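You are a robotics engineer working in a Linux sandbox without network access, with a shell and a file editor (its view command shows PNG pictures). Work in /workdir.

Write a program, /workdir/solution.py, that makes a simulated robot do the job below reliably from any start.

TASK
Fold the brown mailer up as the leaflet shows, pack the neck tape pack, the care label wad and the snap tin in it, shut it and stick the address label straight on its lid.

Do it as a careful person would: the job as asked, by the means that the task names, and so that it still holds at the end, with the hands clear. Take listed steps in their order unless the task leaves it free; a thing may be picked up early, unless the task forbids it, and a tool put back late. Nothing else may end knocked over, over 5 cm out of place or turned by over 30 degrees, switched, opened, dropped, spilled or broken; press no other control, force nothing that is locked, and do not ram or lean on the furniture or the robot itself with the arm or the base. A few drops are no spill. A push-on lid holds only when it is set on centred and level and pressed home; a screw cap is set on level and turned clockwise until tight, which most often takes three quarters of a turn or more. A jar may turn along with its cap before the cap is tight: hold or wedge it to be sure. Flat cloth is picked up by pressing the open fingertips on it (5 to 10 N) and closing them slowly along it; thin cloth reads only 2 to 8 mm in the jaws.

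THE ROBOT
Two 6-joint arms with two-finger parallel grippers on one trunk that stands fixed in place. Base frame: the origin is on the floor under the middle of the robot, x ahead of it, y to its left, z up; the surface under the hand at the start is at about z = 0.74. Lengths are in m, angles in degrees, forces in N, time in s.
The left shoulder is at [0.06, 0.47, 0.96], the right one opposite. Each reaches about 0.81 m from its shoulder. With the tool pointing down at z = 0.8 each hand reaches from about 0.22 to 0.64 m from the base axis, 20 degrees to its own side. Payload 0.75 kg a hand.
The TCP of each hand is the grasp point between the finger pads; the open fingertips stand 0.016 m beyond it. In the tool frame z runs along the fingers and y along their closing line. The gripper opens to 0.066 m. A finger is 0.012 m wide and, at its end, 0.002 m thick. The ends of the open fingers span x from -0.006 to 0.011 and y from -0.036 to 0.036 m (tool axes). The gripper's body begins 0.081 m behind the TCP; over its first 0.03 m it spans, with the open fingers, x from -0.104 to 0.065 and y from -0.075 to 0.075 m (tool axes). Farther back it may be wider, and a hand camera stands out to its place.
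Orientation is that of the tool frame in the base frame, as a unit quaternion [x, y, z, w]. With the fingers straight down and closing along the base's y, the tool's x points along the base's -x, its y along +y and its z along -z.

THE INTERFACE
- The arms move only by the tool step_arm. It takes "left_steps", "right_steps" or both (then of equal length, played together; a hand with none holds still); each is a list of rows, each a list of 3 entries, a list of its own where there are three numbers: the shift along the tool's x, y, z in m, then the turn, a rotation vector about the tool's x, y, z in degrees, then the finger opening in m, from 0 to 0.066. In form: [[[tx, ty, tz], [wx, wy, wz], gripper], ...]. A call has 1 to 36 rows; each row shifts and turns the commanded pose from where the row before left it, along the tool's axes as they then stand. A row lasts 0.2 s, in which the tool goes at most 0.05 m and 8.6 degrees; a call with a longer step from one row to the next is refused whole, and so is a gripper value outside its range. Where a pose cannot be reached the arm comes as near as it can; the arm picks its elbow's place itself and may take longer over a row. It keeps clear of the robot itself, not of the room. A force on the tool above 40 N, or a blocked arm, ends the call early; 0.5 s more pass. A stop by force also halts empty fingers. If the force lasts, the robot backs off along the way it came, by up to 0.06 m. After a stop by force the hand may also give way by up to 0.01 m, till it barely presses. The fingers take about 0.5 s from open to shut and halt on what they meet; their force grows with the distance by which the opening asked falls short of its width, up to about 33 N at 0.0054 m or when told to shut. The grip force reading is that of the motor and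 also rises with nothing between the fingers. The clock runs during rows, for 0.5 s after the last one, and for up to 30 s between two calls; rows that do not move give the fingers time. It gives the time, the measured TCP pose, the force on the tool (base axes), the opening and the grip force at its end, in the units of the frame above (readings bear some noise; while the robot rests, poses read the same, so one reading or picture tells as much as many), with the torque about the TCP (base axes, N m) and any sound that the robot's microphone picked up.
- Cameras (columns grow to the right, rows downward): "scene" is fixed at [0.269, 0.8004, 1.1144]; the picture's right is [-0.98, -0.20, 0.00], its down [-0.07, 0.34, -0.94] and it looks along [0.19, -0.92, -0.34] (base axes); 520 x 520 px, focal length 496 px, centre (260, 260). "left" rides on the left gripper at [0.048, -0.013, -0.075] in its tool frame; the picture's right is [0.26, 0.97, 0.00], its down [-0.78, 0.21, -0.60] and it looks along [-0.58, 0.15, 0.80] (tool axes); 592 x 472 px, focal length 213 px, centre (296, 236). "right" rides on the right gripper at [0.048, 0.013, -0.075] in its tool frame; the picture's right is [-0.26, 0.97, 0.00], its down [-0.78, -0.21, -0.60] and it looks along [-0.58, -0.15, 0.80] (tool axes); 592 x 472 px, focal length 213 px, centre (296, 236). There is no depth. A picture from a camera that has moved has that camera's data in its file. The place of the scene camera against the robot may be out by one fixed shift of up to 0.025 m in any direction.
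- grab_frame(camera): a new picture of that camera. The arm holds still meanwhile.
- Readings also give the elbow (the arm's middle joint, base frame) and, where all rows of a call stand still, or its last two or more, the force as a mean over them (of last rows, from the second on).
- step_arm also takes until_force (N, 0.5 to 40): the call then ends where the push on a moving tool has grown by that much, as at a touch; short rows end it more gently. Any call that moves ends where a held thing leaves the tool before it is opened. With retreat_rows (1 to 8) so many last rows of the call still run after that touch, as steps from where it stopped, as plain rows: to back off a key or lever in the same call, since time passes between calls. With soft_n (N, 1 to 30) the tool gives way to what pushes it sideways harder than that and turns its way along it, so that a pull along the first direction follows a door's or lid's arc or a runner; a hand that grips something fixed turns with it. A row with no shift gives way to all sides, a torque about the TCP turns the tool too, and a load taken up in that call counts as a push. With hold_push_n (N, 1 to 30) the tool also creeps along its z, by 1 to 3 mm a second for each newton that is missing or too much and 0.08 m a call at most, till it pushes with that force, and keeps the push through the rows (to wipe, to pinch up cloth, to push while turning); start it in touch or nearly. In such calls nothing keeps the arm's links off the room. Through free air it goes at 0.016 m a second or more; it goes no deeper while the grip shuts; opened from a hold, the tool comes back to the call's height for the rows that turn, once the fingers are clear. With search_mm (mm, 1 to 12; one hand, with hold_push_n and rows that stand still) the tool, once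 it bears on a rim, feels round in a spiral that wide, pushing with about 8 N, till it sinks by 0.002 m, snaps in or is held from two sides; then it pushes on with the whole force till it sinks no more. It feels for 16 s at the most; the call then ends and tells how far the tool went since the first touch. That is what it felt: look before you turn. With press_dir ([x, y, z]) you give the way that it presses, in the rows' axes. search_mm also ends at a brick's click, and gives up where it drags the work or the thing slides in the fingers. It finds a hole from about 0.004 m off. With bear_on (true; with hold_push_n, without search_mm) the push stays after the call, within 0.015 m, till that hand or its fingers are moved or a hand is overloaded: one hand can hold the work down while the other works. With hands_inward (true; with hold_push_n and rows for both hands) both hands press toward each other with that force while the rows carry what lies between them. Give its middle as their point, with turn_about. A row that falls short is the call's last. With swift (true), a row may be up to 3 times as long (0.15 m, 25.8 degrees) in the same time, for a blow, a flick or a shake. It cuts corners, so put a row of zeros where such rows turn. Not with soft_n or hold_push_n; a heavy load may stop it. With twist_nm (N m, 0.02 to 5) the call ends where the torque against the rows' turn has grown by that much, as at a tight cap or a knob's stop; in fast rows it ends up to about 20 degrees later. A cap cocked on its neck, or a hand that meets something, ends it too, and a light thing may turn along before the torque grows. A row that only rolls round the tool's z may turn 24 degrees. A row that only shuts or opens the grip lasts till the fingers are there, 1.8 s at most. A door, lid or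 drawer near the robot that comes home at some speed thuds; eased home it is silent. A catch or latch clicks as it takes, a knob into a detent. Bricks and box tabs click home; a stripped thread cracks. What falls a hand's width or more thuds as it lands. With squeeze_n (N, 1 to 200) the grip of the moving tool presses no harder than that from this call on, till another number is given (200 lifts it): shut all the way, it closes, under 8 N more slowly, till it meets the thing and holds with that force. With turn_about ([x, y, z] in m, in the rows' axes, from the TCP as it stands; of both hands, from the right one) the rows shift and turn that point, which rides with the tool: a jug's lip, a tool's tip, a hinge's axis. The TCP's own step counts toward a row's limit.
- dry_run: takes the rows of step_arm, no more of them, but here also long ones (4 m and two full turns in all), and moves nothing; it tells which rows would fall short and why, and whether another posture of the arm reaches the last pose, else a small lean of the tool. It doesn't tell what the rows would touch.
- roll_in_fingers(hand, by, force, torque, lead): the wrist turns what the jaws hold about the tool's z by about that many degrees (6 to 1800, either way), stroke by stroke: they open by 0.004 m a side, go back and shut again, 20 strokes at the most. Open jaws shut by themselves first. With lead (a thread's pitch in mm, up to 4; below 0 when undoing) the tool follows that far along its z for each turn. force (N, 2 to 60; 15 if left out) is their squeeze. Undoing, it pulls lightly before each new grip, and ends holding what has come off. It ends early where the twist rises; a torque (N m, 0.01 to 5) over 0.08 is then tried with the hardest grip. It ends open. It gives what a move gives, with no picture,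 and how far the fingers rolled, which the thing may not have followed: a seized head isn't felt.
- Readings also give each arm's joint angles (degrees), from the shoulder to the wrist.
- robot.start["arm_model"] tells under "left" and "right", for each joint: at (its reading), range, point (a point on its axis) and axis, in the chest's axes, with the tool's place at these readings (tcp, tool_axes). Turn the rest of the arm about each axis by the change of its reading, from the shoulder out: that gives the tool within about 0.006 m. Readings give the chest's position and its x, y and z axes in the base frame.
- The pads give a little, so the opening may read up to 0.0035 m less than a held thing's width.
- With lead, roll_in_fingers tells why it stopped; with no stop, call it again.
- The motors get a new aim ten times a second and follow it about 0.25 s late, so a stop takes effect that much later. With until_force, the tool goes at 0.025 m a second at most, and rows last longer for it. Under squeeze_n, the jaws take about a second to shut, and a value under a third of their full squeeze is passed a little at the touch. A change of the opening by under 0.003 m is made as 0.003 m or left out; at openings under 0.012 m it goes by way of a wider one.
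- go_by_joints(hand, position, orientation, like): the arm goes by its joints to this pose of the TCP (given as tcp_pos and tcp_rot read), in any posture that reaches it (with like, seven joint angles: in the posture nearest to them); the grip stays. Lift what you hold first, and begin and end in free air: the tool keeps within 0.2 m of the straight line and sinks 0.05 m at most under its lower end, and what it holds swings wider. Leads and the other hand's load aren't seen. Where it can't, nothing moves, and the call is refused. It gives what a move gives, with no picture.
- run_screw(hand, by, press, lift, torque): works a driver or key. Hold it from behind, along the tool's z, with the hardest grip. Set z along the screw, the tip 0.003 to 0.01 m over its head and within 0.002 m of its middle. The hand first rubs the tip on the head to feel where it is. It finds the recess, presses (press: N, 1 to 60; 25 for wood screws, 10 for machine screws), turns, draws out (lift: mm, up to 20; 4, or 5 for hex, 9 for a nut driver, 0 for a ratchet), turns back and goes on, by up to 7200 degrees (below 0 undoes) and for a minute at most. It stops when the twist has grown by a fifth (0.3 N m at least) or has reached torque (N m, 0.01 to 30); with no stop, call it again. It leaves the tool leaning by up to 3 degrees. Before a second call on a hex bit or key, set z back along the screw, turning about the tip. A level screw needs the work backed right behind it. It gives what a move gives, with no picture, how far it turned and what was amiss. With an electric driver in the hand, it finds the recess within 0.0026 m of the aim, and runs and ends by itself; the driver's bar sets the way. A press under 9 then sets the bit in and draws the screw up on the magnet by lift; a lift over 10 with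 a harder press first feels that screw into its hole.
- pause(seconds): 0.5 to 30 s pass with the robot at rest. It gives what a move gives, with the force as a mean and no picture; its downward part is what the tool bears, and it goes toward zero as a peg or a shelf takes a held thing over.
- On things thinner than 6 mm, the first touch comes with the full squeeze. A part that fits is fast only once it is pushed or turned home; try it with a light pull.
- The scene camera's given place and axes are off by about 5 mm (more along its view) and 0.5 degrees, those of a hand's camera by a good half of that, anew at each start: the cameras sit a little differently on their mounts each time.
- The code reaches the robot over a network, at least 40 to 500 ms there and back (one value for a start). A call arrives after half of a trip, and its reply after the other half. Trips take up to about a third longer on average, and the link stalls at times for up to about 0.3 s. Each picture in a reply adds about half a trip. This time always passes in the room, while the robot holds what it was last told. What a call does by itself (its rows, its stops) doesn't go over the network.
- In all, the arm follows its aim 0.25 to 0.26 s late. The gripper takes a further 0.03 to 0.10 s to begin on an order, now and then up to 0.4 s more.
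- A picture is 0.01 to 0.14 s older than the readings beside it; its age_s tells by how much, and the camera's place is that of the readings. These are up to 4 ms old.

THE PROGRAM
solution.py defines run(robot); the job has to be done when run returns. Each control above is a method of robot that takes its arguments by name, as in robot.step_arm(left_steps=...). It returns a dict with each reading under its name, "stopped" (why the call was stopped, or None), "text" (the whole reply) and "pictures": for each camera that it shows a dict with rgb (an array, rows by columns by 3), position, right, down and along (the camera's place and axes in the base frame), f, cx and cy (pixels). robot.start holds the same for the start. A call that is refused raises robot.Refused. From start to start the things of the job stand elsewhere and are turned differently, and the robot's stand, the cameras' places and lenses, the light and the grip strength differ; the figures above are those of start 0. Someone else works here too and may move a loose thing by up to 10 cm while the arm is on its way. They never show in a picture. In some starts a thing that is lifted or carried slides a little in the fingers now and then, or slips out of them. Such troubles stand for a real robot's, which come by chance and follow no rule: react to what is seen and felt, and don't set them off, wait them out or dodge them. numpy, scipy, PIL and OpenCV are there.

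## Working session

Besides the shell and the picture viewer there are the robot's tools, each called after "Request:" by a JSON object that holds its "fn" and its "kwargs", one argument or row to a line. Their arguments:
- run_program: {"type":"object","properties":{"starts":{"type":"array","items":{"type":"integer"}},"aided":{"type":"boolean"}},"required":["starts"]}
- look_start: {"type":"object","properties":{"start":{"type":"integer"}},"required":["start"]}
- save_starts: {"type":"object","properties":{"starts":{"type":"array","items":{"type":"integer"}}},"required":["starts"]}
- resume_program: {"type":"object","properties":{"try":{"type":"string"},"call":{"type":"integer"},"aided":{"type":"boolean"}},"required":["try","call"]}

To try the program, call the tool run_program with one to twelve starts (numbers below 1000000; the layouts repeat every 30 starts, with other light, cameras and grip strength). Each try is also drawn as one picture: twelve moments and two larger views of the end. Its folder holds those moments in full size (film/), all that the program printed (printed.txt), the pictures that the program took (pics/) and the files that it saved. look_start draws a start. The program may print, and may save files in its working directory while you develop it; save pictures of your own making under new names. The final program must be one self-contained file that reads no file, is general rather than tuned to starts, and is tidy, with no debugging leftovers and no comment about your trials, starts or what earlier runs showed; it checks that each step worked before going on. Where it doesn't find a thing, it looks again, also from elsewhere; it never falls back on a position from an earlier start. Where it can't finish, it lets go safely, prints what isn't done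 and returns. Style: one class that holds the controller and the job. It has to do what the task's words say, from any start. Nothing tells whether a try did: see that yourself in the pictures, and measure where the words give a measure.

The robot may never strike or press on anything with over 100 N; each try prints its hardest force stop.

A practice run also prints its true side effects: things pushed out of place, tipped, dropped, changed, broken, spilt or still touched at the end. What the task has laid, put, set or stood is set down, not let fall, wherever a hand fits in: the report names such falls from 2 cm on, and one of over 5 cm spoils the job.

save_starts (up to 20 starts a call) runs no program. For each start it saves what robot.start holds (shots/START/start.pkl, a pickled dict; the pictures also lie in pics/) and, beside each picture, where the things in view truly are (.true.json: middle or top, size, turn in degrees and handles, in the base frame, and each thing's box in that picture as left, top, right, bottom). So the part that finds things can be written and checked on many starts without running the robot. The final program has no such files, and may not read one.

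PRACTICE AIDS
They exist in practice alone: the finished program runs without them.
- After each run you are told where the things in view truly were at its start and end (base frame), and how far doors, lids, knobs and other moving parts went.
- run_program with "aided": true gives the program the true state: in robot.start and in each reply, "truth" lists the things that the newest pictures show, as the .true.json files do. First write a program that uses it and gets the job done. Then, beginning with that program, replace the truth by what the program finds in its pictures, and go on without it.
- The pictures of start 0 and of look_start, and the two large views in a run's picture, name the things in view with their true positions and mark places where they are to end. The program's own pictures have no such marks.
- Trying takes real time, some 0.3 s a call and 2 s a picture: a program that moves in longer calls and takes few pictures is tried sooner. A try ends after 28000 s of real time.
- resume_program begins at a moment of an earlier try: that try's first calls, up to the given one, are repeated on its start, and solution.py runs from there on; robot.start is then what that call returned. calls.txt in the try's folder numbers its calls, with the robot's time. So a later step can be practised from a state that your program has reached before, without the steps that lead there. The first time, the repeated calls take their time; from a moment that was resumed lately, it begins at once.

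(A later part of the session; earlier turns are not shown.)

```bash
cd /workdir && ls && wc -l src/*.py dev.py e*.py && cat src/a_head.py src/b_arm.py
```

```text
ba.py
base0.py
dbg
dev.py
e1.py
e2.py
e3.py
e4.py
e5.py
e6.py
e7.py
e8.py
e9.py
flat.py
geo.py
gripview.py
kfit.py
kfit2.py
kin.py
kin_inc.py
last.sh
lay.py
leaf.py
mk.sh
mont.py
moves.pkl
off.py
pics
rect.py
runs
shots
solution.py
src
start0
stiff.py
truth.py
  110 src/a_head.py
  220 src/b_arm.py
  261 src/c_see.py
   42 src/d_job.py
   81 dev.py
   39 e1.py
   24 e2.py
   22 e3.py
   22 e4.py
   13 e5.py
   20 e6.py
   16 e7.py
   23 e8.py
   16 e9.py
  909 total
"""Folds a roll-end mailer, packs it, shuts it and labels it.

Lengths are in metres and angles in degrees. The box frame has its origin under
the middle of the mailer's floor, u toward the lid, v to the left and w up.
"""
from collections import namedtuple

import cv2
import numpy as np
from scipy.ndimage import map_coordinates
from scipy.spatial.transform import Rotation

HANDS = ("left", "right")
SIDE = {"left": 1, "right": -1}
OTHER = {"left": "right", "right": "left"}
UP = np.array([0.0, 0.0, 1.0])
DOWN = np.diag([-1.0, 1.0, -1.0])
TABLE = 0.74
OPEN = 0.066
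ROW_TIME = 0.2

# The arm: links, joint ranges, stiffness (N m a degree) and where the fingertips end.
UPPER_ARM = np.array([0.06, 0.0, 0.3])
FOREARM = 0.3
HAND = 0.1997
TIP = 0.016
RANGES = np.array([[-173, 173], [-102, 68], [14, 176], [-173, 173], [-103, 124], [-173, 173]])
STIFFNESS = np.radians([130.0, 190.0, 230.0, 30.0, 60.0, 20.0])

# Spread of an arm's unknowns: joint zeros, joint give, joint play, camera shift and turn, foot shift and tilt.
ARM_SPREAD = np.array([1.0, 0.6, 0.6, 2.0, 2.0, 2.5] + [0.03, 0.08, 0.3, 0.3] + [0.1, 0.1]
                      + [0.0025] * 3 + [0.25] * 3 + [0.001] * 3 + [0.15] * 2)

CARD = 0.003
Aim = namedtuple("Aim", "p turn gap push", defaults=(None, (0.0, 0.0, 0.0)))
Panel = namedtuple("Panel", "parent hinge out outline")


def rot(vector):
    """Rotation matrix of a rotation vector in degrees."""
    return cv2.Rodrigues(np.radians(np.asarray(vector, float)))[0]


def rotvec(matrix):
    return Rotation.from_matrix(matrix).as_rotvec(degrees=True)


def rx(angle):
    return rot([angle, 0, 0])


def ry(angle):
    return rot([0, angle, 0])


def rz(angle):
    return rot([0, 0, angle])


def unit(vector):
    vector = np.asarray(vector, float)
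    return vector / (np.linalg.norm(vector, axis=-1, keepdims=True) + 1e-12)


def wrap(angle, period=360.0):
    return (angle + period / 2) % period - period / 2


def mailer_panels():
    """The blank as it lies flat: each panel's parent, hinge, way out from the hinge and outline (mm)."""
    def mirrored(half):
        return half + [(u, -v) for u, v in half[::-1]]

    panels = {
        "floor": (None, (0, 0), (1, 0), mirrored([(-56.6, 93.2), (56.6, 93.2)])),
        "front": ("floor", (-56.6, 0), (-1, 0),
                  mirrored([(-109.3, 0.1), (-112.3, 7.3), (-119.6, 10.3), (-119.6, 90), (-56.6, 90)])),
        "back": ("floor", (56.6, 0), (1, 0), mirrored([(56.6, 90), (119.6, 90)])),
        "lid": ("back", (119.6, 0), (1, 0), mirrored([(119.6, 82.3), (229, 82.3)])),
        "tuck": ("lid", (229, 0), (1, 0), mirrored([(229, 77.6), (268.7, 77.6), (281.4, 72.3), (286.7, 59.6)])),
    }
    ear = [(59.7, 90), (59.7, 139.7), (62.7, 142.7), (101.8, 142.7), (116.8, 115.9), (116.8, 90)]
    inner = [(53.9, 163.2), (51, 224.7), (39, 224.7), (38, 227.5), (20, 227.5), (19, 224.7)]
    wing = [(122, 81.6), (126.5, 98.3), (136, 111.6), (149, 122.8), (166, 136.3), (204.2, 136.3), (223.1, 83),
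            (223.1, 81.6)]
    sided = {
        "front ear": ("front", 90, [(-u, v) for u, v in ear]),
        "back ear": ("back", 90, ear),
        "outer": ("floor", 93.2, [(-58.1, 93.2), (-58.1, 156.3), (58.1, 156.3), (58.1, 93.2)]),
        "top": ("outer", 156.3, [(-53.9, 156.3), (-53.9, 163.2), (53.9, 163.2), (53.9, 156.3)]),
        "inner": ("top", 163.2, inner + [(-u, v) for u, v in inner[::-1]]),
        "wing": ("lid", 81.6, wing),
    }
    for hand, side in SIDE.items():
        for name, (parent, hinge, outline) in sided.items():
            parent = f"{hand} {parent}" if parent in sided else parent
            panels[f"{hand} {name}"] = (parent, (0, side * hinge), (0, side), [(u, side * v) for u, v in outline])
    return {name: Panel(parent, np.array([*hinge, 500 * CARD]) / 1000, np.array([*out, 0.0]), np.array(outline) / 1000)
            for name, (parent, hinge, out, outline) in panels.items()}


PANELS = mailer_panels()
SLOTS = [np.array([(17.5, 84.6), (41.5, 84.6), (41.5, 89.3), (17.5, 89.3)]) * (su, sv) / 1000
         for su in (1, -1) for sv in (1, -1)]


class Setback(Exception):
    """A step did not work and could not be mended."""


class MailerJob:
    def __init__(self, robot):
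        self.robot = robot
        self.reading = robot.start
        self.shoulder = {h: np.array(robot.start["arm_model"][h]["point"][1]) + robot.start["chest position"]
                         for h in HANDS}
        self.errors = {h: np.zeros(len(ARM_SPREAD)) for h in HANDS}
        self.mount, self.command, self.aim, self.planned = {}, {}, {}, {}
        self.slack = {h: np.zeros(6) for h in HANDS}
        self.trim = {h: np.zeros((2, 6)) for h in HANDS}
        for h in HANDS:
            p, turn = self.read_pose(h)
            picture = robot.start["pictures"][h]
            self.mount[h] = (turn.T @ (picture["position"] - p), turn.T @ self.given_axes(picture))
            self.take_over(h, OPEN)
        self.box = np.zeros(3)
        self.angles = dict.fromkeys(PANELS, 0.0)
        self.scene_pose = None
        self.prepare_model()

    # ---------------------------------------------------------------- kinematics

    def chain(self, hand, q):
        """Joint axes, points on them, and the TCP's place and axes for these joint angles."""
        s, shoulder = -SIDE[hand], self.shoulder[hand]
        waist = rz(s * q[0])
        upper = waist @ ry(q[1])
        fore = upper @ ry(q[2])
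        elbow = shoulder + upper @ UPPER_ARM
        wrist = elbow + fore[:, 2] * FOREARM
        pitch = fore @ rz(s * q[3]) @ ry(q[4])
        turn = pitch @ rz(s * q[5])
        axes = np.array([s * UP, upper[:, 1], upper[:, 1], s * fore[:, 2], pitch[:, 1], s * turn[:, 2]])
        return axes, np.array([shoulder, shoulder, elbow, wrist, wrist, wrist]), wrist + turn[:, 2] * HAND, turn

    def solve(self, hand, p, turn, near=None):
        """Joint angles that put the TCP there, or None where it is too far."""
        s = -SIDE[hand]
        wrist = p - turn[:, 2] * HAND - self.shoulder[hand]
        upper, offset = np.linalg.norm(UPPER_ARM), np.arctan2(UPPER_ARM[0], UPPER_ARM[2])
        cosine = (wrist @ wrist - upper ** 2 - FOREARM ** 2) / (2 * upper * FOREARM)
        if abs(cosine) > 1:
            return None
        bend = np.arccos(cosine)
        lean = np.arctan2(np.hypot(*wrist[:2]), wrist[2]) - np.arctan2(FOREARM * np.sin(bend), upper + FOREARM * cosine)
        waist, q1, q2 = np.degrees([np.arctan2(wrist[1], wrist[0]), lean - offset, bend + offset])
        m = (rz(waist) @ ry(q1 + q2)).T @ turn
        a, b, c = np.degrees([np.arctan2(m[1, 2], m[0, 2]), np.arccos(np.clip(m[2, 2], -1, 1)),
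                              np.arctan2(m[2, 1], -m[2, 0])])
        ways = [np.array([s * waist, q1, q2, s * a, b, s * c]),
                np.array([s * waist, q1, q2, wrap(s * a + 180), -b, wrap(s * c + 180)])]
        return ways[0] if near is None else min(ways, key=lambda q: abs(wrap(q - near)).sum())

    def load(self, hand, q):
        """The torque that the arm's own weight puts on each joint."""
        axes, points, _, turn = self.chain(hand, q)
        masses = ((1, 0.8, 0.25 * points[1] + 0.75 * points[2]), (2, 0.75, (points[2] + points[3]) / 2),
                  (4, 0.75, points[3] + 0.085 * turn[:, 2]))
        torque = np.zeros(6)
        for last, mass, middle in masses:
            arm = middle - points
            torque[:last + 1] += (9.8 * mass * (arm[:, 0] * axes[:, 1] - arm[:, 1] * axes[:, 0]))[:last + 1]
        return torque

    def joint_errors(self, hand, q, errors):
        torque = self.load(hand, q)
        shift = errors[:6].copy()
        shift[1:5] += errors[6:10] * torque[1:5]
        shift[3:5] += errors[10:12] * np.tanh(torque[3:5] / 0.05)
        return shift

    def true_pose(self, hand, q, errors=None):
        """Where the TCP truly is at these joint readings."""
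        errors = self.errors[hand] if errors is None else errors
        p, turn = self.chain(hand, q + self.joint_errors(hand, q, errors))[2:]
        tilt = rot([*errors[21:23], 0])
        return self.shoulder[hand] + errors[18:21] + tilt @ (p - self.shoulder[hand]), tilt @ turn

    def joints_for(self, hand, tip, turn, near=None):
        """The joint readings at which the fingertips truly stand there, or None out of reach."""
        errors = self.errors[hand]
        back = rot([*errors[21:23], 0]).T
        p = self.shoulder[hand] + back @ (tip - TIP * turn[:, 2] - self.shoulder[hand] - errors[18:21])
        q = self.solve(hand, p, back @ turn, near)
        if q is None:
            return None
        q = q - self.joint_errors(hand, q, errors)
        return q if np.all((q > RANGES[:, 0]) & (q < RANGES[:, 1])) else None

    def read_pose(self, hand):
        turn = Rotation.from_quat(self.reading[f"{hand}_tcp_rot"]).as_matrix()
        return np.array(self.reading[f"{hand}_tcp_pos"]), turn

    def joints(self, hand):
        coarse = np.delete(self.reading[f"{hand}_joint angles"], 2)
        fine = self.solve(hand, *self.read_pose(hand), coarse)
        return coarse if fine is None or abs(fine - coarse).max() > 1 else (fine + coarse) / 2

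    def tip(self, hand):
        """The true place of the fingertips and the tool's axes."""
        p, turn = self.true_pose(hand, self.joints(hand))
        return p + TIP * turn[:, 2], turn

    # ---------------------------------------------------------------- motion

    def take_over(self, hand, gap):
        """Carries on from the measured pose, which is what the robot commands after a stop."""
        self.command[hand] = self.read_pose(hand)
        self.aim[hand] = Aim(*self.tip(hand), gap)
        self.planned[hand] = self.joints(hand)

    def jump(self, hand, tip, turn):
        """Goes by the joints to a pose in free air, which also pins down the commanded pose."""
        q = self.joints_for(hand, tip, turn)
        p, axes = self.chain(hand, q)[2:]
        self.reading = self.robot.go_by_joints(hand=hand, position=p.tolist(), like=np.insert(q, 2, 0).tolist(),
                                               orientation=Rotation.from_matrix(axes).as_quat().tolist())
        self.take_over(hand, self.aim[hand].gap)
        if not self.reading["stopped"]:
            self.command[hand] = (p, axes)

    def lead(self, hand, q, slack):
        """How far the command has to lead each joint against its friction and sag."""
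        torque = self.load(hand, q)
        friction = np.array([0.19, 0.5 + 0.08 * abs(torque[1]), 0.45, 0.18, 0.27, 0.17])
        sag = np.array([0, 0.2, 0.17, 0, 0.1, 0]) + np.array([0, 0.17, 0, 0.8, 0.55, 0]) * torque
        share = (slack + 1) / 2
        return slack * friction - sag + (1 - share) * self.trim[hand][0] + share * self.trim[hand][1]

    def give(self, hand, q, aim):
        """How far the command has to lie beyond each joint for the fingertips to push as the aim asks."""
        axes, points = self.chain(hand, q)[:2]
        return np.cross(axes, aim.p - points) @ np.asarray(aim.push) / STIFFNESS

    def rows_to(self, hand, aims):
        """Rows of step_arm that take the hand through these aims, one row each."""
        poses, q, slack = [], self.planned[hand], self.slack[hand]
        wanted = q + self.give(hand, q, self.aim[hand])
        for aim in aims:
            before, q = q, self.joints_for(hand, aim.p, aim.turn, q)
            if q is None or abs(q - before).max() > 60:
                raise Setback(f"the {hand} hand cannot reach {np.round(aim.p, 3)}")
            before, wanted = wanted, q + self.give(hand, q, aim)
            slack = np.clip(slack + (wanted - before) / 0.08, -1, 1)
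            poses.append((*self.chain(hand, wanted + self.lead(hand, q, slack))[2:], aim.gap))
        rows, (p, turn) = [], self.command[hand]
        for goal, axes, gap in poses:
            shift, spin = turn.T @ (goal - p), rotvec(turn.T @ axes)
            scale = max(1.0, np.linalg.norm(shift) / 0.049, np.linalg.norm(spin) / 8.5)
            rows.append([(shift / scale).tolist(), (spin / scale).tolist(), float(gap)])
            p, turn = p + turn @ shift / scale, turn @ rot(spin / scale)
        return rows, (p, turn), q, slack

    def move(self, paths, speed=0.12, spin=35.0, wait=0, free=True, **options):
        """Takes the hands through their aims together, in straight lines. Returns False after a stop by force."""
        paths = {h: [path] if isinstance(path, Aim) else list(path) for h, path in paths.items()}
        steps, last = {h: [] for h in paths}, {h: self.aim[h] for h in paths}
        for i in range(max(map(len, paths.values()))):
            goals = {h: path[min(i, len(path) - 1)] for h, path in paths.items()}
            turns = {h: rotvec(last[h].turn.T @ goals[h].turn) for h in paths}
            count = max(max(np.linalg.norm(goals[h].p - last[h].p) / speed, np.linalg.norm(turns[h]) / spin)
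                        for h in paths)
            count = max(1, int(np.ceil(count / ROW_TIME - 1e-6)))
            for h, goal in goals.items():
                a, gap = last[h], last[h].gap if goal.gap is None else goal.gap
                steps[h] += [Aim(a.p + (goal.p - a.p) * t, a.turn @ rot(turns[h] * t), gap,
                                 np.add(a.push, np.subtract(goal.push, a.push) * t))
                             for t in np.arange(1, count + 1) / count]
                last[h] = steps[h][-1]
        for h in paths:
            steps[h] += [last[h]] * wait
            self.rows_to(h, steps[h][::2] + steps[h][-1:])
        for first in range(0, max(map(len, steps.values())), 36):
            plans = {h: self.rows_to(h, steps[h][first:first + 36]) for h in paths}
            self.reading = self.robot.step_arm(**{f"{h}_steps": plan[0] for h, plan in plans.items()}, **options)
            for h, (rows, self.command[h], self.planned[h], self.slack[h]) in plans.items():
                self.aim[h] = steps[h][first + len(rows) - 1]
            if self.reading["stopped"]:
                self.after_stop(paths)
                return False
        if free:
            for h in paths:
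                self.learn_friction(h, 0.4)
        return True

    def after_stop(self, hands):
        for h in hands:
            self.take_over(h, self.aim[h].gap)

    def learn_friction(self, hand, gain):
        miss = self.planned[hand] - self.joints(hand)
        for row, way in enumerate((-1, 1)):
            driven = self.slack[hand] * way > 0.99
            self.trim[hand][row] = np.clip(self.trim[hand][row] + gain * miss * driven, -1.0, 1.0)

    def settle(self, *hands, within=0.0012, tries=3):
        """Nudges the joints until the fingertips stand at their aims."""
        for _ in range(tries):
            off = [h for h in hands if np.linalg.norm(self.tip(h)[0] - self.aim[h].p) > within]
            if not off:
                return
            for h in off:
                self.learn_friction(h, 0.5)
                self.planned[h] = self.joints(h)
            self.move({h: self.aim[h] for h in off}, wait=1)

    def relax(self, hand):
        """Takes the lead against friction out of the command, so that the joints do not creep."""
        self.slack[hand] = np.zeros(6)
        rows, self.command[hand] = self.rows_to(hand, [self.aim[hand]])[:2]
        self.reading = self.robot.step_arm(**{f"{hand}_steps": rows})

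    def grip(self, hand, gap, wait=2, **options):
        """Works the fingers alone and returns the opening that they reach."""
        self.aim[hand] = self.aim[hand]._replace(gap=gap)
        self.reading = self.robot.step_arm(**{f"{hand}_steps": [[[0, 0, 0], [0, 0, 0], gap]] * wait}, **options)
        if self.reading["stopped"]:
            self.after_stop([hand])
        return self.reading[f"{hand}_finger_gap"]
```

```bash
cd /workdir && cat src/c_see.py src/d_job.py
```

```text
    # ---------------------------------------------------------------- the mailer's shape

    def prepare_model(self):
        """Sample points along all panel edges, and a map of which panel covers each place of the blank."""
        self.cover = np.zeros((1000, 1000), np.uint8)
        points, normals, owners = [], [], []
        outlines = [(i, panel.outline, 1) for i, panel in enumerate(PANELS.values())] + [(0, s, -1) for s in SLOTS]
        for index, outline, way in outlines:
            corners = np.round((outline[:, ::-1] * 2000 + (500, 300)) * 16).astype(np.int32)
            cv2.fillPoly(self.cover, [corners], index + 1 if way > 0 else 0, shift=4)
            way *= np.sign(cv2.contourArea(outline.astype(np.float32), True))
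            for a, b in zip(outline, np.roll(outline, -1, 0)):
                length = np.linalg.norm(b - a)
                if length > 0.006:
                    along = (b - a) / length
                    for x in np.linspace(0.002, length - 0.002, int(length / 0.003)):
                        points.append([*(a + along * x), CARD / 2])
                        normals.append([way * along[1], -way * along[0], 0])
                        owners.append(index)
        self.edge = (np.array(points), np.array(normals), np.array(owners))

    @staticmethod
    def folded(angles, box=None):
        """For each panel the rotation and shift that take the flat blank's points to the box frame (or the room)."""
        frames = {}
        for name, panel in PANELS.items():
            if panel.parent is None:
                frames[name] = (np.eye(3), np.zeros(3)) if box is None else (rz(box[2]), np.array([*box[:2], TABLE]))
                continue
            turn, shift = frames[panel.parent]
            fold = rot(np.array([panel.out[1], -panel.out[0], 0]) * angles.get(name, 0.0))
            frames[name] = (turn @ fold, shift + turn @ (panel.hinge - fold @ panel.hinge))
        return frames

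    def depth_of_card(self, frames, eye, rays):
        """How far along each ray the nearest panel lies (inf where there is none), and which it is."""
        nearest, which = np.full(len(rays), np.inf), np.full(len(rays), -1)
        for index, (turn, shift) in enumerate(frames.values()):
            start, way = turn.T @ (eye - shift), rays @ turn
            for height in (0.0, CARD):
                reach = (height - start[2]) / np.where(abs(way[:, 2]) < 1e-6, 1e-6, way[:, 2])
                cell = np.clip((start[:2] + way[:, :2] * reach[:, None]) * 2000 + (300.5, 500.5), 0, 999).astype(int)
                hit = (self.cover[cell[:, 0], cell[:, 1]] == index + 1) & (reach > 0) & (reach < nearest)
                nearest[hit], which[hit] = reach[hit], index
        return nearest, which

    def to_room(self, point):
        return np.array([*self.box[:2], TABLE]) + rz(self.box[2]) @ np.asarray(point, float)

    def to_box(self, point):
        return (point - np.array([*self.box[:2], TABLE])) @ rz(self.box[2])

    # ---------------------------------------------------------------- pictures

    @staticmethod
    def given_axes(picture):
        return Rotation.from_matrix(np.stack([picture[k] for k in ("right", "down", "along")], 1)).as_matrix()

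    def camera_pose(self, view, errors=None):
        hand = view["camera"]
        if hand == "scene":
            return self.scene_pose or (view["position"], self.given_axes(view))
        errors = self.errors[hand] if errors is None else errors
        p, turn = self.true_pose(hand, view["q"], errors)
        place, axes = self.mount[hand]
        return p + turn @ (place + errors[12:15]), turn @ rot(errors[15:18]) @ axes

    def look(self, camera):
        """A new picture with the camera's true pose and the layers that the fits need."""
        view = dict(self.robot.grab_frame(camera=camera)["pictures"][camera], camera=camera)
        if camera in HANDS:
            place, axes = self.mount[camera]
            turn = self.given_axes(view) @ axes.T
            q = self.solve(camera, view["position"] - turn @ place, turn, self.joints(camera))
            view["q"] = self.joints(camera) if q is None else q
        view["pose"] = self.camera_pose(view)
        return self.with_layers(view)

    @staticmethod
    def with_layers(view):
        rgb = cv2.GaussianBlur(view["rgb"].astype(np.float32), (0, 0), 0.7)
        dark = cv2.morphologyEx((rgb.max(-1) < 60).astype(np.uint8), cv2.MORPH_OPEN, np.ones((7, 7), np.uint8))
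        view.update(blue=rgb[..., 2], brown=(rgb[..., 0] - rgb[..., 2]) / (rgb.sum(-1) + 30),
                    dark=cv2.dilate(dark, np.ones((7, 7), np.uint8)))
        return view

    @staticmethod
    def project(view, points, pose=None):
        """Pixels (column, row) and depth of points in the room."""
        eye, axes = pose or view["pose"]
        local = (points - eye) @ axes
        pixels = view["f"] * local[..., :2] / np.maximum(local[..., 2:], 1e-3) + (view["cx"] - 0.5, view["cy"] - 0.5)
        return pixels, local[..., 2]

    @staticmethod
    def rays(view, pixels, pose=None):
        flat = (np.asarray(pixels, float) - (view["cx"] - 0.5, view["cy"] - 0.5)) / view["f"]
        return unit(np.concatenate([flat, np.ones_like(flat[..., :1])], -1) @ (pose or view["pose"])[1].T)

    @staticmethod
    def sample(layer, pixels, order=1):
        return map_coordinates(layer, [pixels[..., 1], pixels[..., 0]], order=order, mode="nearest")

    def in_sight(self, view, pixels, depth, margin=3):
        rows, columns = view["dark"].shape
        return (depth > 0.02) & np.all((pixels > margin) & (pixels < (columns - margin - 1, rows - margin - 1)), -1)

    def place_points(self, frames, points, owners):
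        turns, shifts = (np.array(part) for part in zip(*frames.values()))
        return np.einsum("nij,nj->ni", turns[owners], points) + shifts[owners]

    def match_outline(self, view, frames, radius, pose=None):
        """Finds the card's outline against its background within so many pixels of where the model has it."""
        pose = pose or view["pose"]
        points, normals, owners = self.edge

        def seen(flat):
            return self.project(view, self.place_points(frames, flat, owners), pose)

        pixels, depth = seen(points)
        across = unit(seen(points + np.cross(normals, UP) * 1e-4)[0] - pixels)[:, ::-1] * (-1, 1)
        across *= np.sign(((seen(points + normals * 1e-4)[0] - pixels) * across).sum(1))[:, None]
        points = points + np.sign(((seen(points + UP * 1e-4)[0] - pixels) * across).sum(1))[:, None] * UP * CARD / 2
        pixels, depth = seen(points)
        keep = self.in_sight(view, pixels, depth)
        for gap in (1.2, 3.0):
            beside = self.rays(view, pixels + across * gap, pose)
            keep &= np.isinf(self.depth_of_card(frames, pose[0], beside)[0])
        points, owners, pixels, across = points[keep], owners[keep], pixels[keep], across[keep]
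        steps = np.arange(-radius - 3, radius + 3.01, 0.5)
        line = pixels[:, None] + across[:, None] * steps[:, None]
        blue, brown, dark = self.sample(view["blue"], line), self.sample(view["brown"], line), self.sample(view["dark"], line, 0)
        slope, steps = blue[:, 7:-5] - blue[:, 5:-7], steps[6:-6]
        fading = np.maximum(brown[:, :-12] - brown[:, 12:], brown[:, 2:-10] - brown[:, 8:-4])
        score = slope * (fading > 0.04) * (dark[:, 6:-6] == 0) * (1 - 0.3 * abs(steps) / radius)
        each, best = np.arange(len(score)), score.argmax(1)
        found = (score[each, best] > 4) & (best > 0) & (best < len(steps) - 1)
        best = np.clip(best, 1, len(steps) - 2)
        a, b, c = (slope[each, best + k] for k in (-1, 0, 1))
        offset = steps[best] + 0.5 * np.clip(0.5 * (a - c) / np.minimum(a - 2 * b + c, -1e-6), -1, 1)
        return points[found], owners[found], (pixels + across * offset[:, None])[found], across[found]

    @staticmethod
    def adjust(misfit, x, spread, noise=None, rounds=3, prior=None):
        """Gauss-Newton with a prior; with a noise level the misfits are weighed robustly. Gives x and its information."""
        prior = np.zeros(len(x)) if prior is None else prior
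        for _ in range(rounds):
            r = misfit(x)
            slopes = np.stack([(misfit(x + step) - r) / 0.01 for step in np.diag(spread * 0.01)], 1)
            weight = np.ones(len(r)) if noise is None else 1 / (1 + (r / noise) ** 2) / (2 * noise) ** 2
            information = slopes.T @ (slopes * weight[:, None]) + np.eye(len(x))
            x = x - spread * np.linalg.solve(information, slopes.T @ (weight * r) + (x - prior) / spread)
        return x, information / np.outer(spread, spread)

    def fit_camera(self, view, spread, radii=(16, 12, 8, 5, 3, 2)):
        """The camera's pose as the mailer's outline tells it, with its information, or None."""
        frames, (eye, axes) = self.folded(self.angles, self.box), view["pose"]
        x = np.zeros(6)
        for radius in radii:
            points, owners, pixels, across = self.match_outline(view, frames, radius, (eye + x[:3], rot(x[3:]) @ axes))
            if len(points) < 60:
                return None
            placed = self.place_points(frames, points, owners)

            def misfit(y):
                return ((self.project(view, placed, (eye + y[:3], rot(y[3:]) @ axes))[0] - pixels) * across).sum(1)

            x, information = self.adjust(misfit, x, np.repeat(spread, 3), radius / 4, 4)
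        if np.median(abs(misfit(x))) > 0.45:
            return None
        return eye + x[:3], rot(x[3:]) @ axes, information

    def fit_mailer(self, views, names=(), shift=0.004, give=10.0, radii=(10, 6, 3, 2)):
        """Refines the mailer's place and the named folds from its outline. Returns how well each is known."""
        start = np.r_[self.box, [self.angles[n] for n in names]]
        spread = np.r_[shift, shift, shift * 400, np.full(len(names), give)]
        x = start.copy()

        def frames_at(y):
            return self.folded({**self.angles, **dict(zip(names, y[3:]))}, y[:3])

        for radius in radii:
            matches = [self.match_outline(view, frames_at(x), radius) for view in views]

            def misfit(y):
                frames = frames_at(y)
                return np.concatenate([((self.project(view, self.place_points(frames, points, owners))[0] - pixels)
                                        * across).sum(1) for view, (points, owners, pixels, across) in zip(views, matches)])

            x, information = self.adjust(misfit, x, spread, max(radius / 4, 0.7), prior=start)
        self.box = x[:3]
        self.angles.update(zip(names, x[3:]))
        return np.sqrt(np.diag(np.linalg.inv(information)))

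    # ---------------------------------------------------------------- finding the blank and calibrating on it

    def top_view(self, view, layer, corner, size, cell, height):
        """A layer of the picture as seen from above on a level plane, and where it is in sight."""
        x, y = np.meshgrid(corner[0] + cell * np.arange(size[0]), corner[1] + cell * np.arange(size[1]), indexing="ij")
        pixels, depth = self.project(view, np.stack([x, y, np.full_like(x, height)], -1))
        maps = np.clip(pixels, -10, 2000).astype(np.float32)
        return cv2.remap(layer, maps, None, cv2.INTER_LINEAR), self.in_sight(view, pixels, depth)

    def find_blank(self, views):
        """Rough place of the flat blank: where its shape covers the most brown and the least of the table."""
        corner, cell, evidence = np.array([-0.2, -0.8]), 0.004, np.zeros((320, 400), np.float32)
        for view in views:
            brown, seen = self.top_view(view, view["brown"], corner, evidence.shape, cell, TABLE + CARD)
            seen &= self.top_view(view, view["dark"], corner, evidence.shape, cell, TABLE + CARD)[0] == 0
            if seen[80:220, 100:300].sum() > 500:
                low, high = np.percentile(brown[80:220, 100:300][seen[80:220, 100:300]], (15, 97))
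                evidence += seen * np.clip((brown - (low + high) / 2) / max(high - low, 0.05) * 4, -1, 1)
        best = (-np.inf,)
        for yaw in range(-180, 180, 3):
            shape = np.zeros((161, 161), np.float32)
            for panel in PANELS.values():
                cv2.fillPoly(shape, [np.round((panel.outline @ rz(yaw)[:2, :2].T / cell + 80)[:, ::-1]).astype(np.int32)], 1)
            shape = 2 * shape - cv2.dilate(shape, np.ones((9, 9), np.uint8))
            _, score, _, (column, row) = cv2.minMaxLoc(cv2.matchTemplate(evidence, shape, cv2.TM_CCORR))
            best = max(best, (score / (shape > 0).sum(), *(corner + cell * (np.array([row, column]) + 80)), yaw))
        self.box = np.array(best[1:])
        return best[0] > 0.6

    def sight_on_blank(self, view, spread):
        """Notes with the picture where the camera stood against the blank."""
        fit = self.fit_camera(view, spread)
        if fit is None:
            return False
        back = np.kron(np.eye(2), rz(-self.box[2]))
        doubt = back @ np.linalg.inv(fit[2]) @ back.T + np.diag([0.0003] * 3 + [0.06] * 3) ** 2
        view["sighting"] = (self.to_box(fit[0]), rz(-self.box[2]) @ fit[1], np.linalg.inv(np.linalg.cholesky(doubt)))
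        return True

    def calibrate(self, views):
        """Solves for both arms' errors and the blank's place from the sightings. Returns each one's misfit."""
        n = len(ARM_SPREAD)
        known = {}

        def misfit(x):
            parts = []
            for index, view in enumerate(views):
                errors = x[:n] if view["camera"] == "left" else x[n:2 * n]
                key = (index, errors.tobytes())
                if key not in known:
                    known[key] = self.camera_pose(view, errors)
                eye, axes = known[key]
                place, turn, weight = view["sighting"]
                back = rz(-x[-1])
                skew = np.degrees(cv2.Rodrigues(back @ axes @ turn.T)[0].ravel())
                parts.append(weight @ np.r_[back @ (eye - (*x[-3:-1], TABLE)) - place, skew])
            return np.concatenate(parts)

        x = np.r_[self.errors["left"], self.errors["right"], self.box]
        spread = np.r_[ARM_SPREAD, ARM_SPREAD, 0.05, 0.05, 10]
        x = self.adjust(misfit, x, spread, rounds=2, prior=np.r_[np.zeros(2 * n), self.box])[0]
        self.errors, self.box = {"left": x[:n], "right": x[n:2 * n]}, x[-3:]
        for h in HANDS:
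            p, turn = self.true_pose(h, self.planned[h])
            self.aim[h] = self.aim[h]._replace(p=p + TIP * turn[:, 2], turn=turn)
        return np.linalg.norm(misfit(x).reshape(-1, 6), axis=1)

    # ---------------------------------------------------------------- the job

    def facing(self, hand, heading, lean=0.0, roll=0.0):
        """Tool axes: fingers down and leant toward the heading, the camera on the side they lean away from."""
        return rz(heading) @ ry(-lean) @ DOWN @ rz(roll)

    def rest_aim(self, hand):
        return Aim(np.array([0.33, SIDE[hand] * 0.36, 0.98]), self.facing(hand, -SIDE[hand] * 40))

    def survey(self):
        """Finds the blank, and uses its known shape to learn where the hands and cameras truly are."""
        for h in sorted(HANDS, key=lambda h: -SIDE[h] * self.aim[h].p[1]):
            self.jump(h, np.array([0.33, SIDE[h] * 0.2, 1.0]), self.facing(h, -SIDE[h] * 25, -8))
        self.move({h: self.aim[h]._replace(gap=0.0) for h in HANDS}, wait=2)
        views = [self.look(h) for h in HANDS]
        if not self.find_blank(views):
            raise Setback("the mailer was not found")
        self.move({h: self.rest_aim(h) for h in HANDS}, speed=0.2)
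        scene = self.look("scene")
        sightings = []
        for h in HANDS:
            s = SIDE[h]
            for u, v, w, heading, lean, roll in ((0.10, 0.05, 0.20, 30, 0, 0), (0.09, -0.02, 0.11, 50, 25, 0),
                                                 (0.04, 0.04, 0.07, 60, 12, 70), (0.02, 0.10, 0.10, 60, -5, 20),
                                                 (0.0, 0.06, 0.08, 60, 10, -45), (0.08, 0.13, 0.06, 50, 15, 80),
                                                 (-0.03, 0.10, 0.13, 70, 20, -20)):
                tip = self.to_room((u, s * v, w))
                for extra in (0, 8, 16, 24, 32):
                    turn = self.facing(h, -s * heading, lean + extra, s * -roll)
                    q = self.joints_for(h, tip, turn)
                    if q is not None and q[2] > 25 and q[1] < 62:
                        self.move({h: Aim(tip, turn)}, speed=0.18, spin=40, wait=1)
                        view = self.look(h)
                        if self.sight_on_blank(view, (0.01, 3.0)):
                            sightings.append(view)
                        break
            self.move({h: [Aim(self.aim[h].p * (1, 1, 0) + (0, 0, 0.93), self.aim[h].turn), self.rest_aim(h)]}, speed=0.2)
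        misfits = self.calibrate(sightings)
        print(len(sightings), np.round(misfits, 1))
        self.sightings = sightings
        self.scene0 = scene
```

```bash
cd /workdir && cat dev.py e8.py e9.py mk.sh last.sh off.py
```

```text
import pickle as _pk, time as _time, os as _os
np.set_printoptions(linewidth=220, suppress=True, precision=1)
class Spy:
    def __init__(s, robot):
        s.r=robot; s.start=robot.start; s.Refused=robot.Refused; s.n=0; s.truth={}; s.last=robot.start; s.note(robot.start); s.pics=0; s.job=None
    def note(s, r):
        for t in r.get('truth') or []: s.truth[t['name'].replace('brown mailer ','')]=dict(t,n=s.n)
    def __getattr__(s, name):
        f=getattr(s.r,name)
        def g(**k):
            r=f(**k); s.n+=1; s.note(r); s.last=r
            if r.get('stopped'): say('  STOP',s.n,name,r['stopped'][:110])
            for line in r['text'].split('\n'):
                if not line.startswith(('time_s','left_','right_','chest','left joints','right joints','taken','stopped','stops so far')): say('  text',s.n,line[:160])
            return r
        return g
_out=open('out.txt','w')
_log=open('moves.pkl','wb')
def say(*a):
    import builtins; builtins.print(*a,file=_out,flush=True)
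print=say
SHORT={'front wall':'F','back wall':'B','lid':'L','tuck flap':'T','left front ear':'lfe','left back ear':'lbe','right front ear':'rfe','right back ear':'rbe','left outer wall':'lo','left wall top':'lt','left inner wall':'li','right outer wall':'ro','right wall top':'rt','right inner wall':'ri','left lid wing':'lw','right lid wing':'rw'}
LONG={'front wall':'front','back wall':'back','lid':'lid','tuck flap':'tuck','left outer wall':'left outer','left wall top':'left top','left inner wall':'left inner','right outer wall':'right outer','right wall top':'right top','right inner wall':'right inner','left lid wing':'left wing','right lid wing':'right wing'}
class Dev(MailerJob):
    def __init__(s, robot, state=None):
        s.spy=Spy(robot); s.k=0
        if state is None: super().__init__(s.spy)
        else:
            d=_pk.load(open(state,'rb')); s.__dict__.update(d['d']); s.aim={h:Aim(*a) for h,a in s.aim.items()}; s.spy.n=d['n']; s.spy.truth=d['truth']; s.robot=s.spy; s.prepare_model()
    def move(s,paths,**k):
        ok=super().move(paths,**k)
        if ok:
            for h in paths:
                q=s.joints(h); qc=s.solve(h,*s.command[h],q)
                if qc is not None: _pk.dump((h,q,qc,s.planned[h],s.slack[h].copy(),s.force(h),np.array(s.reading[f'{h}_torque']),k.get('wait',0),k.get('free',True)),_log); _log.flush()
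        return ok
    def mark(s, name):
        d={k:v for k,v in s.__dict__.items() if k not in('robot','spy','cover','edge','k')}
        d['aim']={h:tuple(a) for h,a in s.aim.items()}
        d['reading']={k:v for k,v in s.reading.items() if k!='pictures'}
        _pk.dump(dict(d=d,n=s.spy.n,truth=s.spy.truth),open(f'{name}.pkl','wb')); say('MARK',name,'call',s.spy.n,'t',s.reading['time_s'])
    def tell(s, tag=''):
        T=s.spy.truth; m=T.get('brown mailer'); o=''
        if m: o+=f"box {m['centre']} {m['yaw']+90:.0f} t{m['tilt']} "
        o+=' '.join(f"{SHORT[k]}={t['now']:.0f}"+('' if t['n']==s.spy.n else '?') for k,t in sorted(T.items(),key=lambda kv:list(SHORT).index(kv[0]) if kv[0] in SHORT else 0) if k in SHORT and abs(t['now'])>0.7)
        say(f'[{s.spy.n}]',tag,o,'|',' '.join(f"{h[0]}{s.to_box(s.tip(h)[0])*1000} F{np.round(s.force(h)).astype(int)}" for h in HANDS if s.tip(h)[0][2]<0.96))
    def snap(s, tag, *cams):
        vs=[]; n0=s.spy.n
        for c in cams or ('scene',):
            v=s.look(c); vs.append(v); s.k+=1
            im=v['rgb'] if c=='scene' else v['rgb'][::-1,::-1]
            im=np.ascontiguousarray(im[...,::-1]); cv2.putText(im,f'{s.k} {tag}',(6,18),0,0.6,(0,255,255),2); cv2.imwrite(f's{s.k:03d}.png',im)
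        for t in s.spy.truth.values():
            if t['n']>n0: t['n']=s.spy.n
        s.tell(tag); return vs
    def true_angles(s):
        for k,t in s.spy.truth.items():
            if k in SHORT: s.angles[LONG.get(k,k)]=t['now']
    def B(s,u,v,w): return s.to_room(np.array([u,v,w])/1000)
    def F(s,hand,heading,lean=0,roll=0): return s.facing(hand,heading+s.box[2],lean,roll)
    def go(s,hand,uvw,turn=None,gap=None,push=(0,0,0),**k):
        return s.move({hand:Aim(s.B(*uvw),s.aim[hand].turn if turn is None else turn,gap,push)},**k)
    def path(s,hand,pts,turn=None,gap=None,push=(0,0,0),**k):
        return s.move({hand:[Aim(s.B(*p),s.aim[hand].turn if turn is None else turn,gap,push) for p in pts]},**k)
    def hold(s,hand,u,v,turn,force=6,w=3,top=60):
        s.go(hand,(u,v,top),turn,0); s.go(hand,(u,v,w+5)); s.settle(hand)
        s.go(hand,(u,v,w),push=(0,0,-force),speed=0.02,free=False,wait=1); s.relax(hand)
    def force(s,h): return np.array(s.reading[f'{h}_wrist_force'])
    def W(s,hand,heading,lean,at):
        c=[s.F(hand,heading,lean,r) for r in (90,-90)]
        return min(c,key=lambda R:abs(s.solve(hand,s.B(*at)-TIP*R[:,2],R)[[3,5]].sum()))
    def fgo(s,hand,pts,turn=None,gap=0.04,fwd=None,**k):
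        """moves the rear finger's tip; pts are (u,v,w) or (u,v,w,turn); fwd: tool y sign of the rear finger"""
        aims=[]
        for p in pts:
            R=p[3] if len(p)>3 and p[3] is not None else turn
            aims.append(Aim(s.B(*p[:3])-R[:,1]*fwd*gap/2,R,gap,rz(s.box[2])@p[4] if len(p)>4 else (0,0,0)))
        ok=s.move({hand:aims},**k); t,R=s.tip(hand)
        s.fin=s.to_box(t+R[:,1]*fwd*gap/2)*1000
        say('    finger',s.fin,s.force(hand)); return ok
def run(robot):
    j=Dev(robot,'/workdir/runs/010_start5/cal.pkl')
    j.hold('right',178,-30,j.F('right',55,45),force=15,w=10); j.snap('hold')
    def W(lean,side=0,roll=0): return rz(j.box[2])@ry(-side)@rx(-lean)@DOWN@rz(roll)
    def go(pts,R=W(14,8),gap=0.04,**k): return j.fgo('left',pts,R,gap,1,**k)
    U=183
    go([(U,144,60)]); go([(U,144,7)]); j.settle('left')
    go([(U,144,1.5),(U,144,1.5,None,(0,0,-3))],speed=0.02,free=False,wait=1); w0=j.fin[2]
    go([(U,136,w0,None,(0,0,-3)),(U,135,w0,None,(0,-7,-3))],speed=0.02,free=False,wait=1)
    def arc(a,r): return (U,81.6+r*np.cos(np.radians(a)),w0+r*np.sin(np.radians(a)))
    go([(U,135,w0,None,(0,-7,0))]+[arc(a,53.5)+(None,-7*np.array([0,np.cos(np.radians(a)),np.sin(np.radians(a))])) for a in (10,20,30,40,50,60,68)],speed=0.05,free=False); j.snap('68','left')
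    go([arc(62,70)],speed=0.05,free=False,wait=1); j.snap('off','left')
    if j.spy.truth['left lid wing']['now']<15: return
    j.go('right',(178,-30,50)); j.hold('right',-20,-135,j.F('right',80,15),force=10,w=7)
    go([(U,150,40)],W(52)); go([(U,145,6)],W(52)); go([(U,108,6)],W(52),speed=0.05); j.snap('under','left')
    j.mark('wing')
    def lid(a,r=U-56.6,v=108): return (56.6+r*np.cos(np.radians(a)),v,4+r*np.sin(np.radians(a)),W(52,0,a*0.9))
    go([lid(a) for a in (10,20,30)],speed=0.08); j.snap('30','left','scene')
    go([lid(a) for a in (45,60)],speed=0.08); j.snap('60','scene')
    go([lid(a) for a in (75,90)],speed=0.08); j.snap('90','scene')
    go([lid(a) for a in (105,120)],speed=0.08); j.snap('120','left','scene')
    go([lid(a) for a in (105,90)]+[lid(90,v=160)],speed=0.08); j.snap('off','left','scene')
    j.mark('end')
def run(robot):
    j=Dev(robot,'/workdir/runs/010_start5/cal.pkl')
    j.hold('right',178,-30,j.F('right',55,45),force=15,w=10)
    def W(lean,side=0,roll=0): return rz(j.box[2])@ry(-side)@rx(-lean)@DOWN@rz(roll)
    U=183
    for name,lean,side,D,H,H2 in (('A',14,8,8,7,7),('B',14,8,3,0,7),('C',14,8,10,12,12),('D',14,0,8,7,7),('E',7,8,8,7,7),('F',14,25,8,7,7)):
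        say(name); R=W(lean,side)
        def go(pts,**k): return j.fgo('left',pts,R,0.04,1,**k)
        w0=0.8+8*np.sin(np.radians(side))
        go([(U,141,30),(U,141,w0+5)]); j.settle('left')
        go([(U,141,w0),(U,141,w0,None,(0,0,-D))],speed=0.02,free=False,wait=1); w0=j.fin[2]
        go([(U,135,w0,None,(0,-H,-D))],speed=0.02,free=False,wait=1)
        def arc(a,h,d=0): return (U,81.6+53.5*np.cos(np.radians(a)),w0+53.5*np.sin(np.radians(a)),None,-h*np.array([0,np.cos(np.radians(a)),np.sin(np.radians(a))])-(0,0,d))
        go([arc(0,H,D*.6),arc(0,H,D*.3),arc(0,H),arc(3,H)],speed=0.05,free=False); j.snap(name+'3','left')
        go([arc(10,H2),arc(20,H2)],speed=0.05,free=False); j.snap(name+'20','left')
        go([(U,150,25)])
#!/bin/bash
cd /workdir; cat src/a_head.py src/b_arm.py src/c_see.py src/d_job.py dev.py $1 > solution.py; python3 -c "import ast;ast.parse(open('solution.py').read())"
#!/bin/bash
cd /workdir; D=$(ls -d runs/*/ | sort | tail -1); echo $D; cat $D/out.txt | cut -c1-260
ls $D/s[0-9]*.png >/dev/null 2>&1 && python3 - "$D" "${1:-4}" "${2:-0.8}" <<'P'
import sys,glob
from mont import mont
mont(sorted(glob.glob(sys.argv[1]+'s[0-9]*.png')),'dbg/a.png',int(sys.argv[2]),float(sys.argv[3]),rot=False)
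P
import pickle,numpy as np,os
os.makedirs('/tmp/off',exist_ok=True)
def load(state='/workdir/runs/010_start5/cal.pkl'):
    g={}
    src=''.join(open('/workdir/'+f).read() for f in ('src/a_head.py','src/b_arm.py','src/c_see.py','src/d_job.py','dev.py'))
    src=src.replace("open('moves.pkl'","open('/tmp/off/moves.pkl'").replace("open('out.txt','w')","__import__('sys').stdout")
    exec(compile(src,'sol','exec'),g)
    class R: start={}; Refused=Exception
    return g,g['Dev'](R(),state)
```

```bash
cd /workdir && ls runs | tail -5; ls start0 start0/pics; cat start0/pics/000_scene.true.json 2>/dev/null | head -80; cat lay.py leaf.py; ls dbg
```

```text
019_start5
020_start5
021_start5
022_start5
023_start5
start0:
pics

start0/pics:
000_left.json
000_left.png
000_right.json
000_right.png
000_scene.json
000_scene.png
import json,glob,numpy as np,cv2
exec(open('src/a_head.py').read().split('class MailerJob')[0])
def things(s):
    T={}
    for f in glob.glob(f'shots/{s}/pics/*.true.json'):
        d=json.load(open(f))
        for t in (d if isinstance(d,list) else d.get('things',d.get('truth',[]))): T[t['name']]=t
    return T
if __name__=='__main__':
  ims=[];names=set()
  for s in range(20):
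    T=things(s); names|=set(T)
    im=np.full((330,480,3),255,np.uint8)
    def px(p): p=np.asarray(p); return np.round(np.stack([240-p[...,1]*400,330-(p[...,0]-0.05)*400],-1)).astype(np.int32)
    m=T['brown mailer']
    for P in PANELS.values(): cv2.polylines(im,[px(P.outline@rz(m['yaw']+90)[:2,:2].T+m['centre'][:2])],True,(40,100,160))
    for n,t in T.items():
        if n.startswith('brown') or 'size' not in t: continue
        c=np.array([[1,1],[1,-1],[-1,-1],[-1,1]])*np.array(t['size'][:2])/2
        cv2.polylines(im,[px(c@rz(t.get('yaw',0))[:2,:2].T+t['centre'][:2])],True,(0,0,0))
    cv2.line(im,tuple(px([0.15,1])),tuple(px([0.15,-1])),(0,0,255))
    for y in(.47,-.47): cv2.circle(im,tuple(px([0.06,y])),240,(0,200,0))
    cv2.putText(im,f"{s} {m['centre'][:2]} {m['yaw']+90:.0f}",(5,15),0,0.5,(0,0,0))
    ims.append(im)
  print([n for n in names if not n.startswith('brown')])
  cv2.imwrite('dbg/a.png',np.vstack([np.hstack(ims[i:i+4]) for i in range(0,20,4)]))
import pickle,numpy as np,cv2
from lay import things,PANELS,rz
ims=[]
for s in (1,3,5,7,9,11,12,15):
    st=pickle.load(open(f'shots/{s}/start.pkl','rb')); T=things(s); m=T['brown mailer']
    v=st['pictures']['right' if s%4==1 else 'left']
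    X,Y=np.meshgrid(np.arange(0.9,0.4,-0.002),np.arange(0.55,-0.4,-0.002),indexing='ij')
    P=np.stack([X,Y,X*0+0.742],-1)-v['position']
    z=P@v['along']; px=np.stack([v['f']*(P@v['right'])/z+v['cx'],v['f']*(P@v['down'])/z+v['cy']],-1).astype(np.float32)
    im=cv2.remap(v['rgb'],px,None,cv2.INTER_LINEAR)[...,::-1].copy()
    def q(p): p=np.asarray(p); return np.round(np.stack([(0.55-p[...,1])*500,(0.9-p[...,0])*500],-1)).astype(np.int32)
    for Pn in PANELS.values(): cv2.polylines(im,[q(Pn.outline@rz(m['yaw']+90)[:2,:2].T+m['centre'][:2])],True,(255,0,0))
    for x in (0.65,0.7,0.75): cv2.line(im,tuple(q([x,1])),tuple(q([x,-1])),(0,0,255))
    cv2.putText(im,str(s),(5,15),0,0.6,(0,255,255),2); ims.append(im)
cv2.imwrite('dbg/a.png',np.vstack([np.hstack(ims[:4]),np.hstack(ims[4:])]))
a.png
b.png
fits.pkl
fits2.pkl
m_left.png
m_right.png
m_scene.png
top.npy
```

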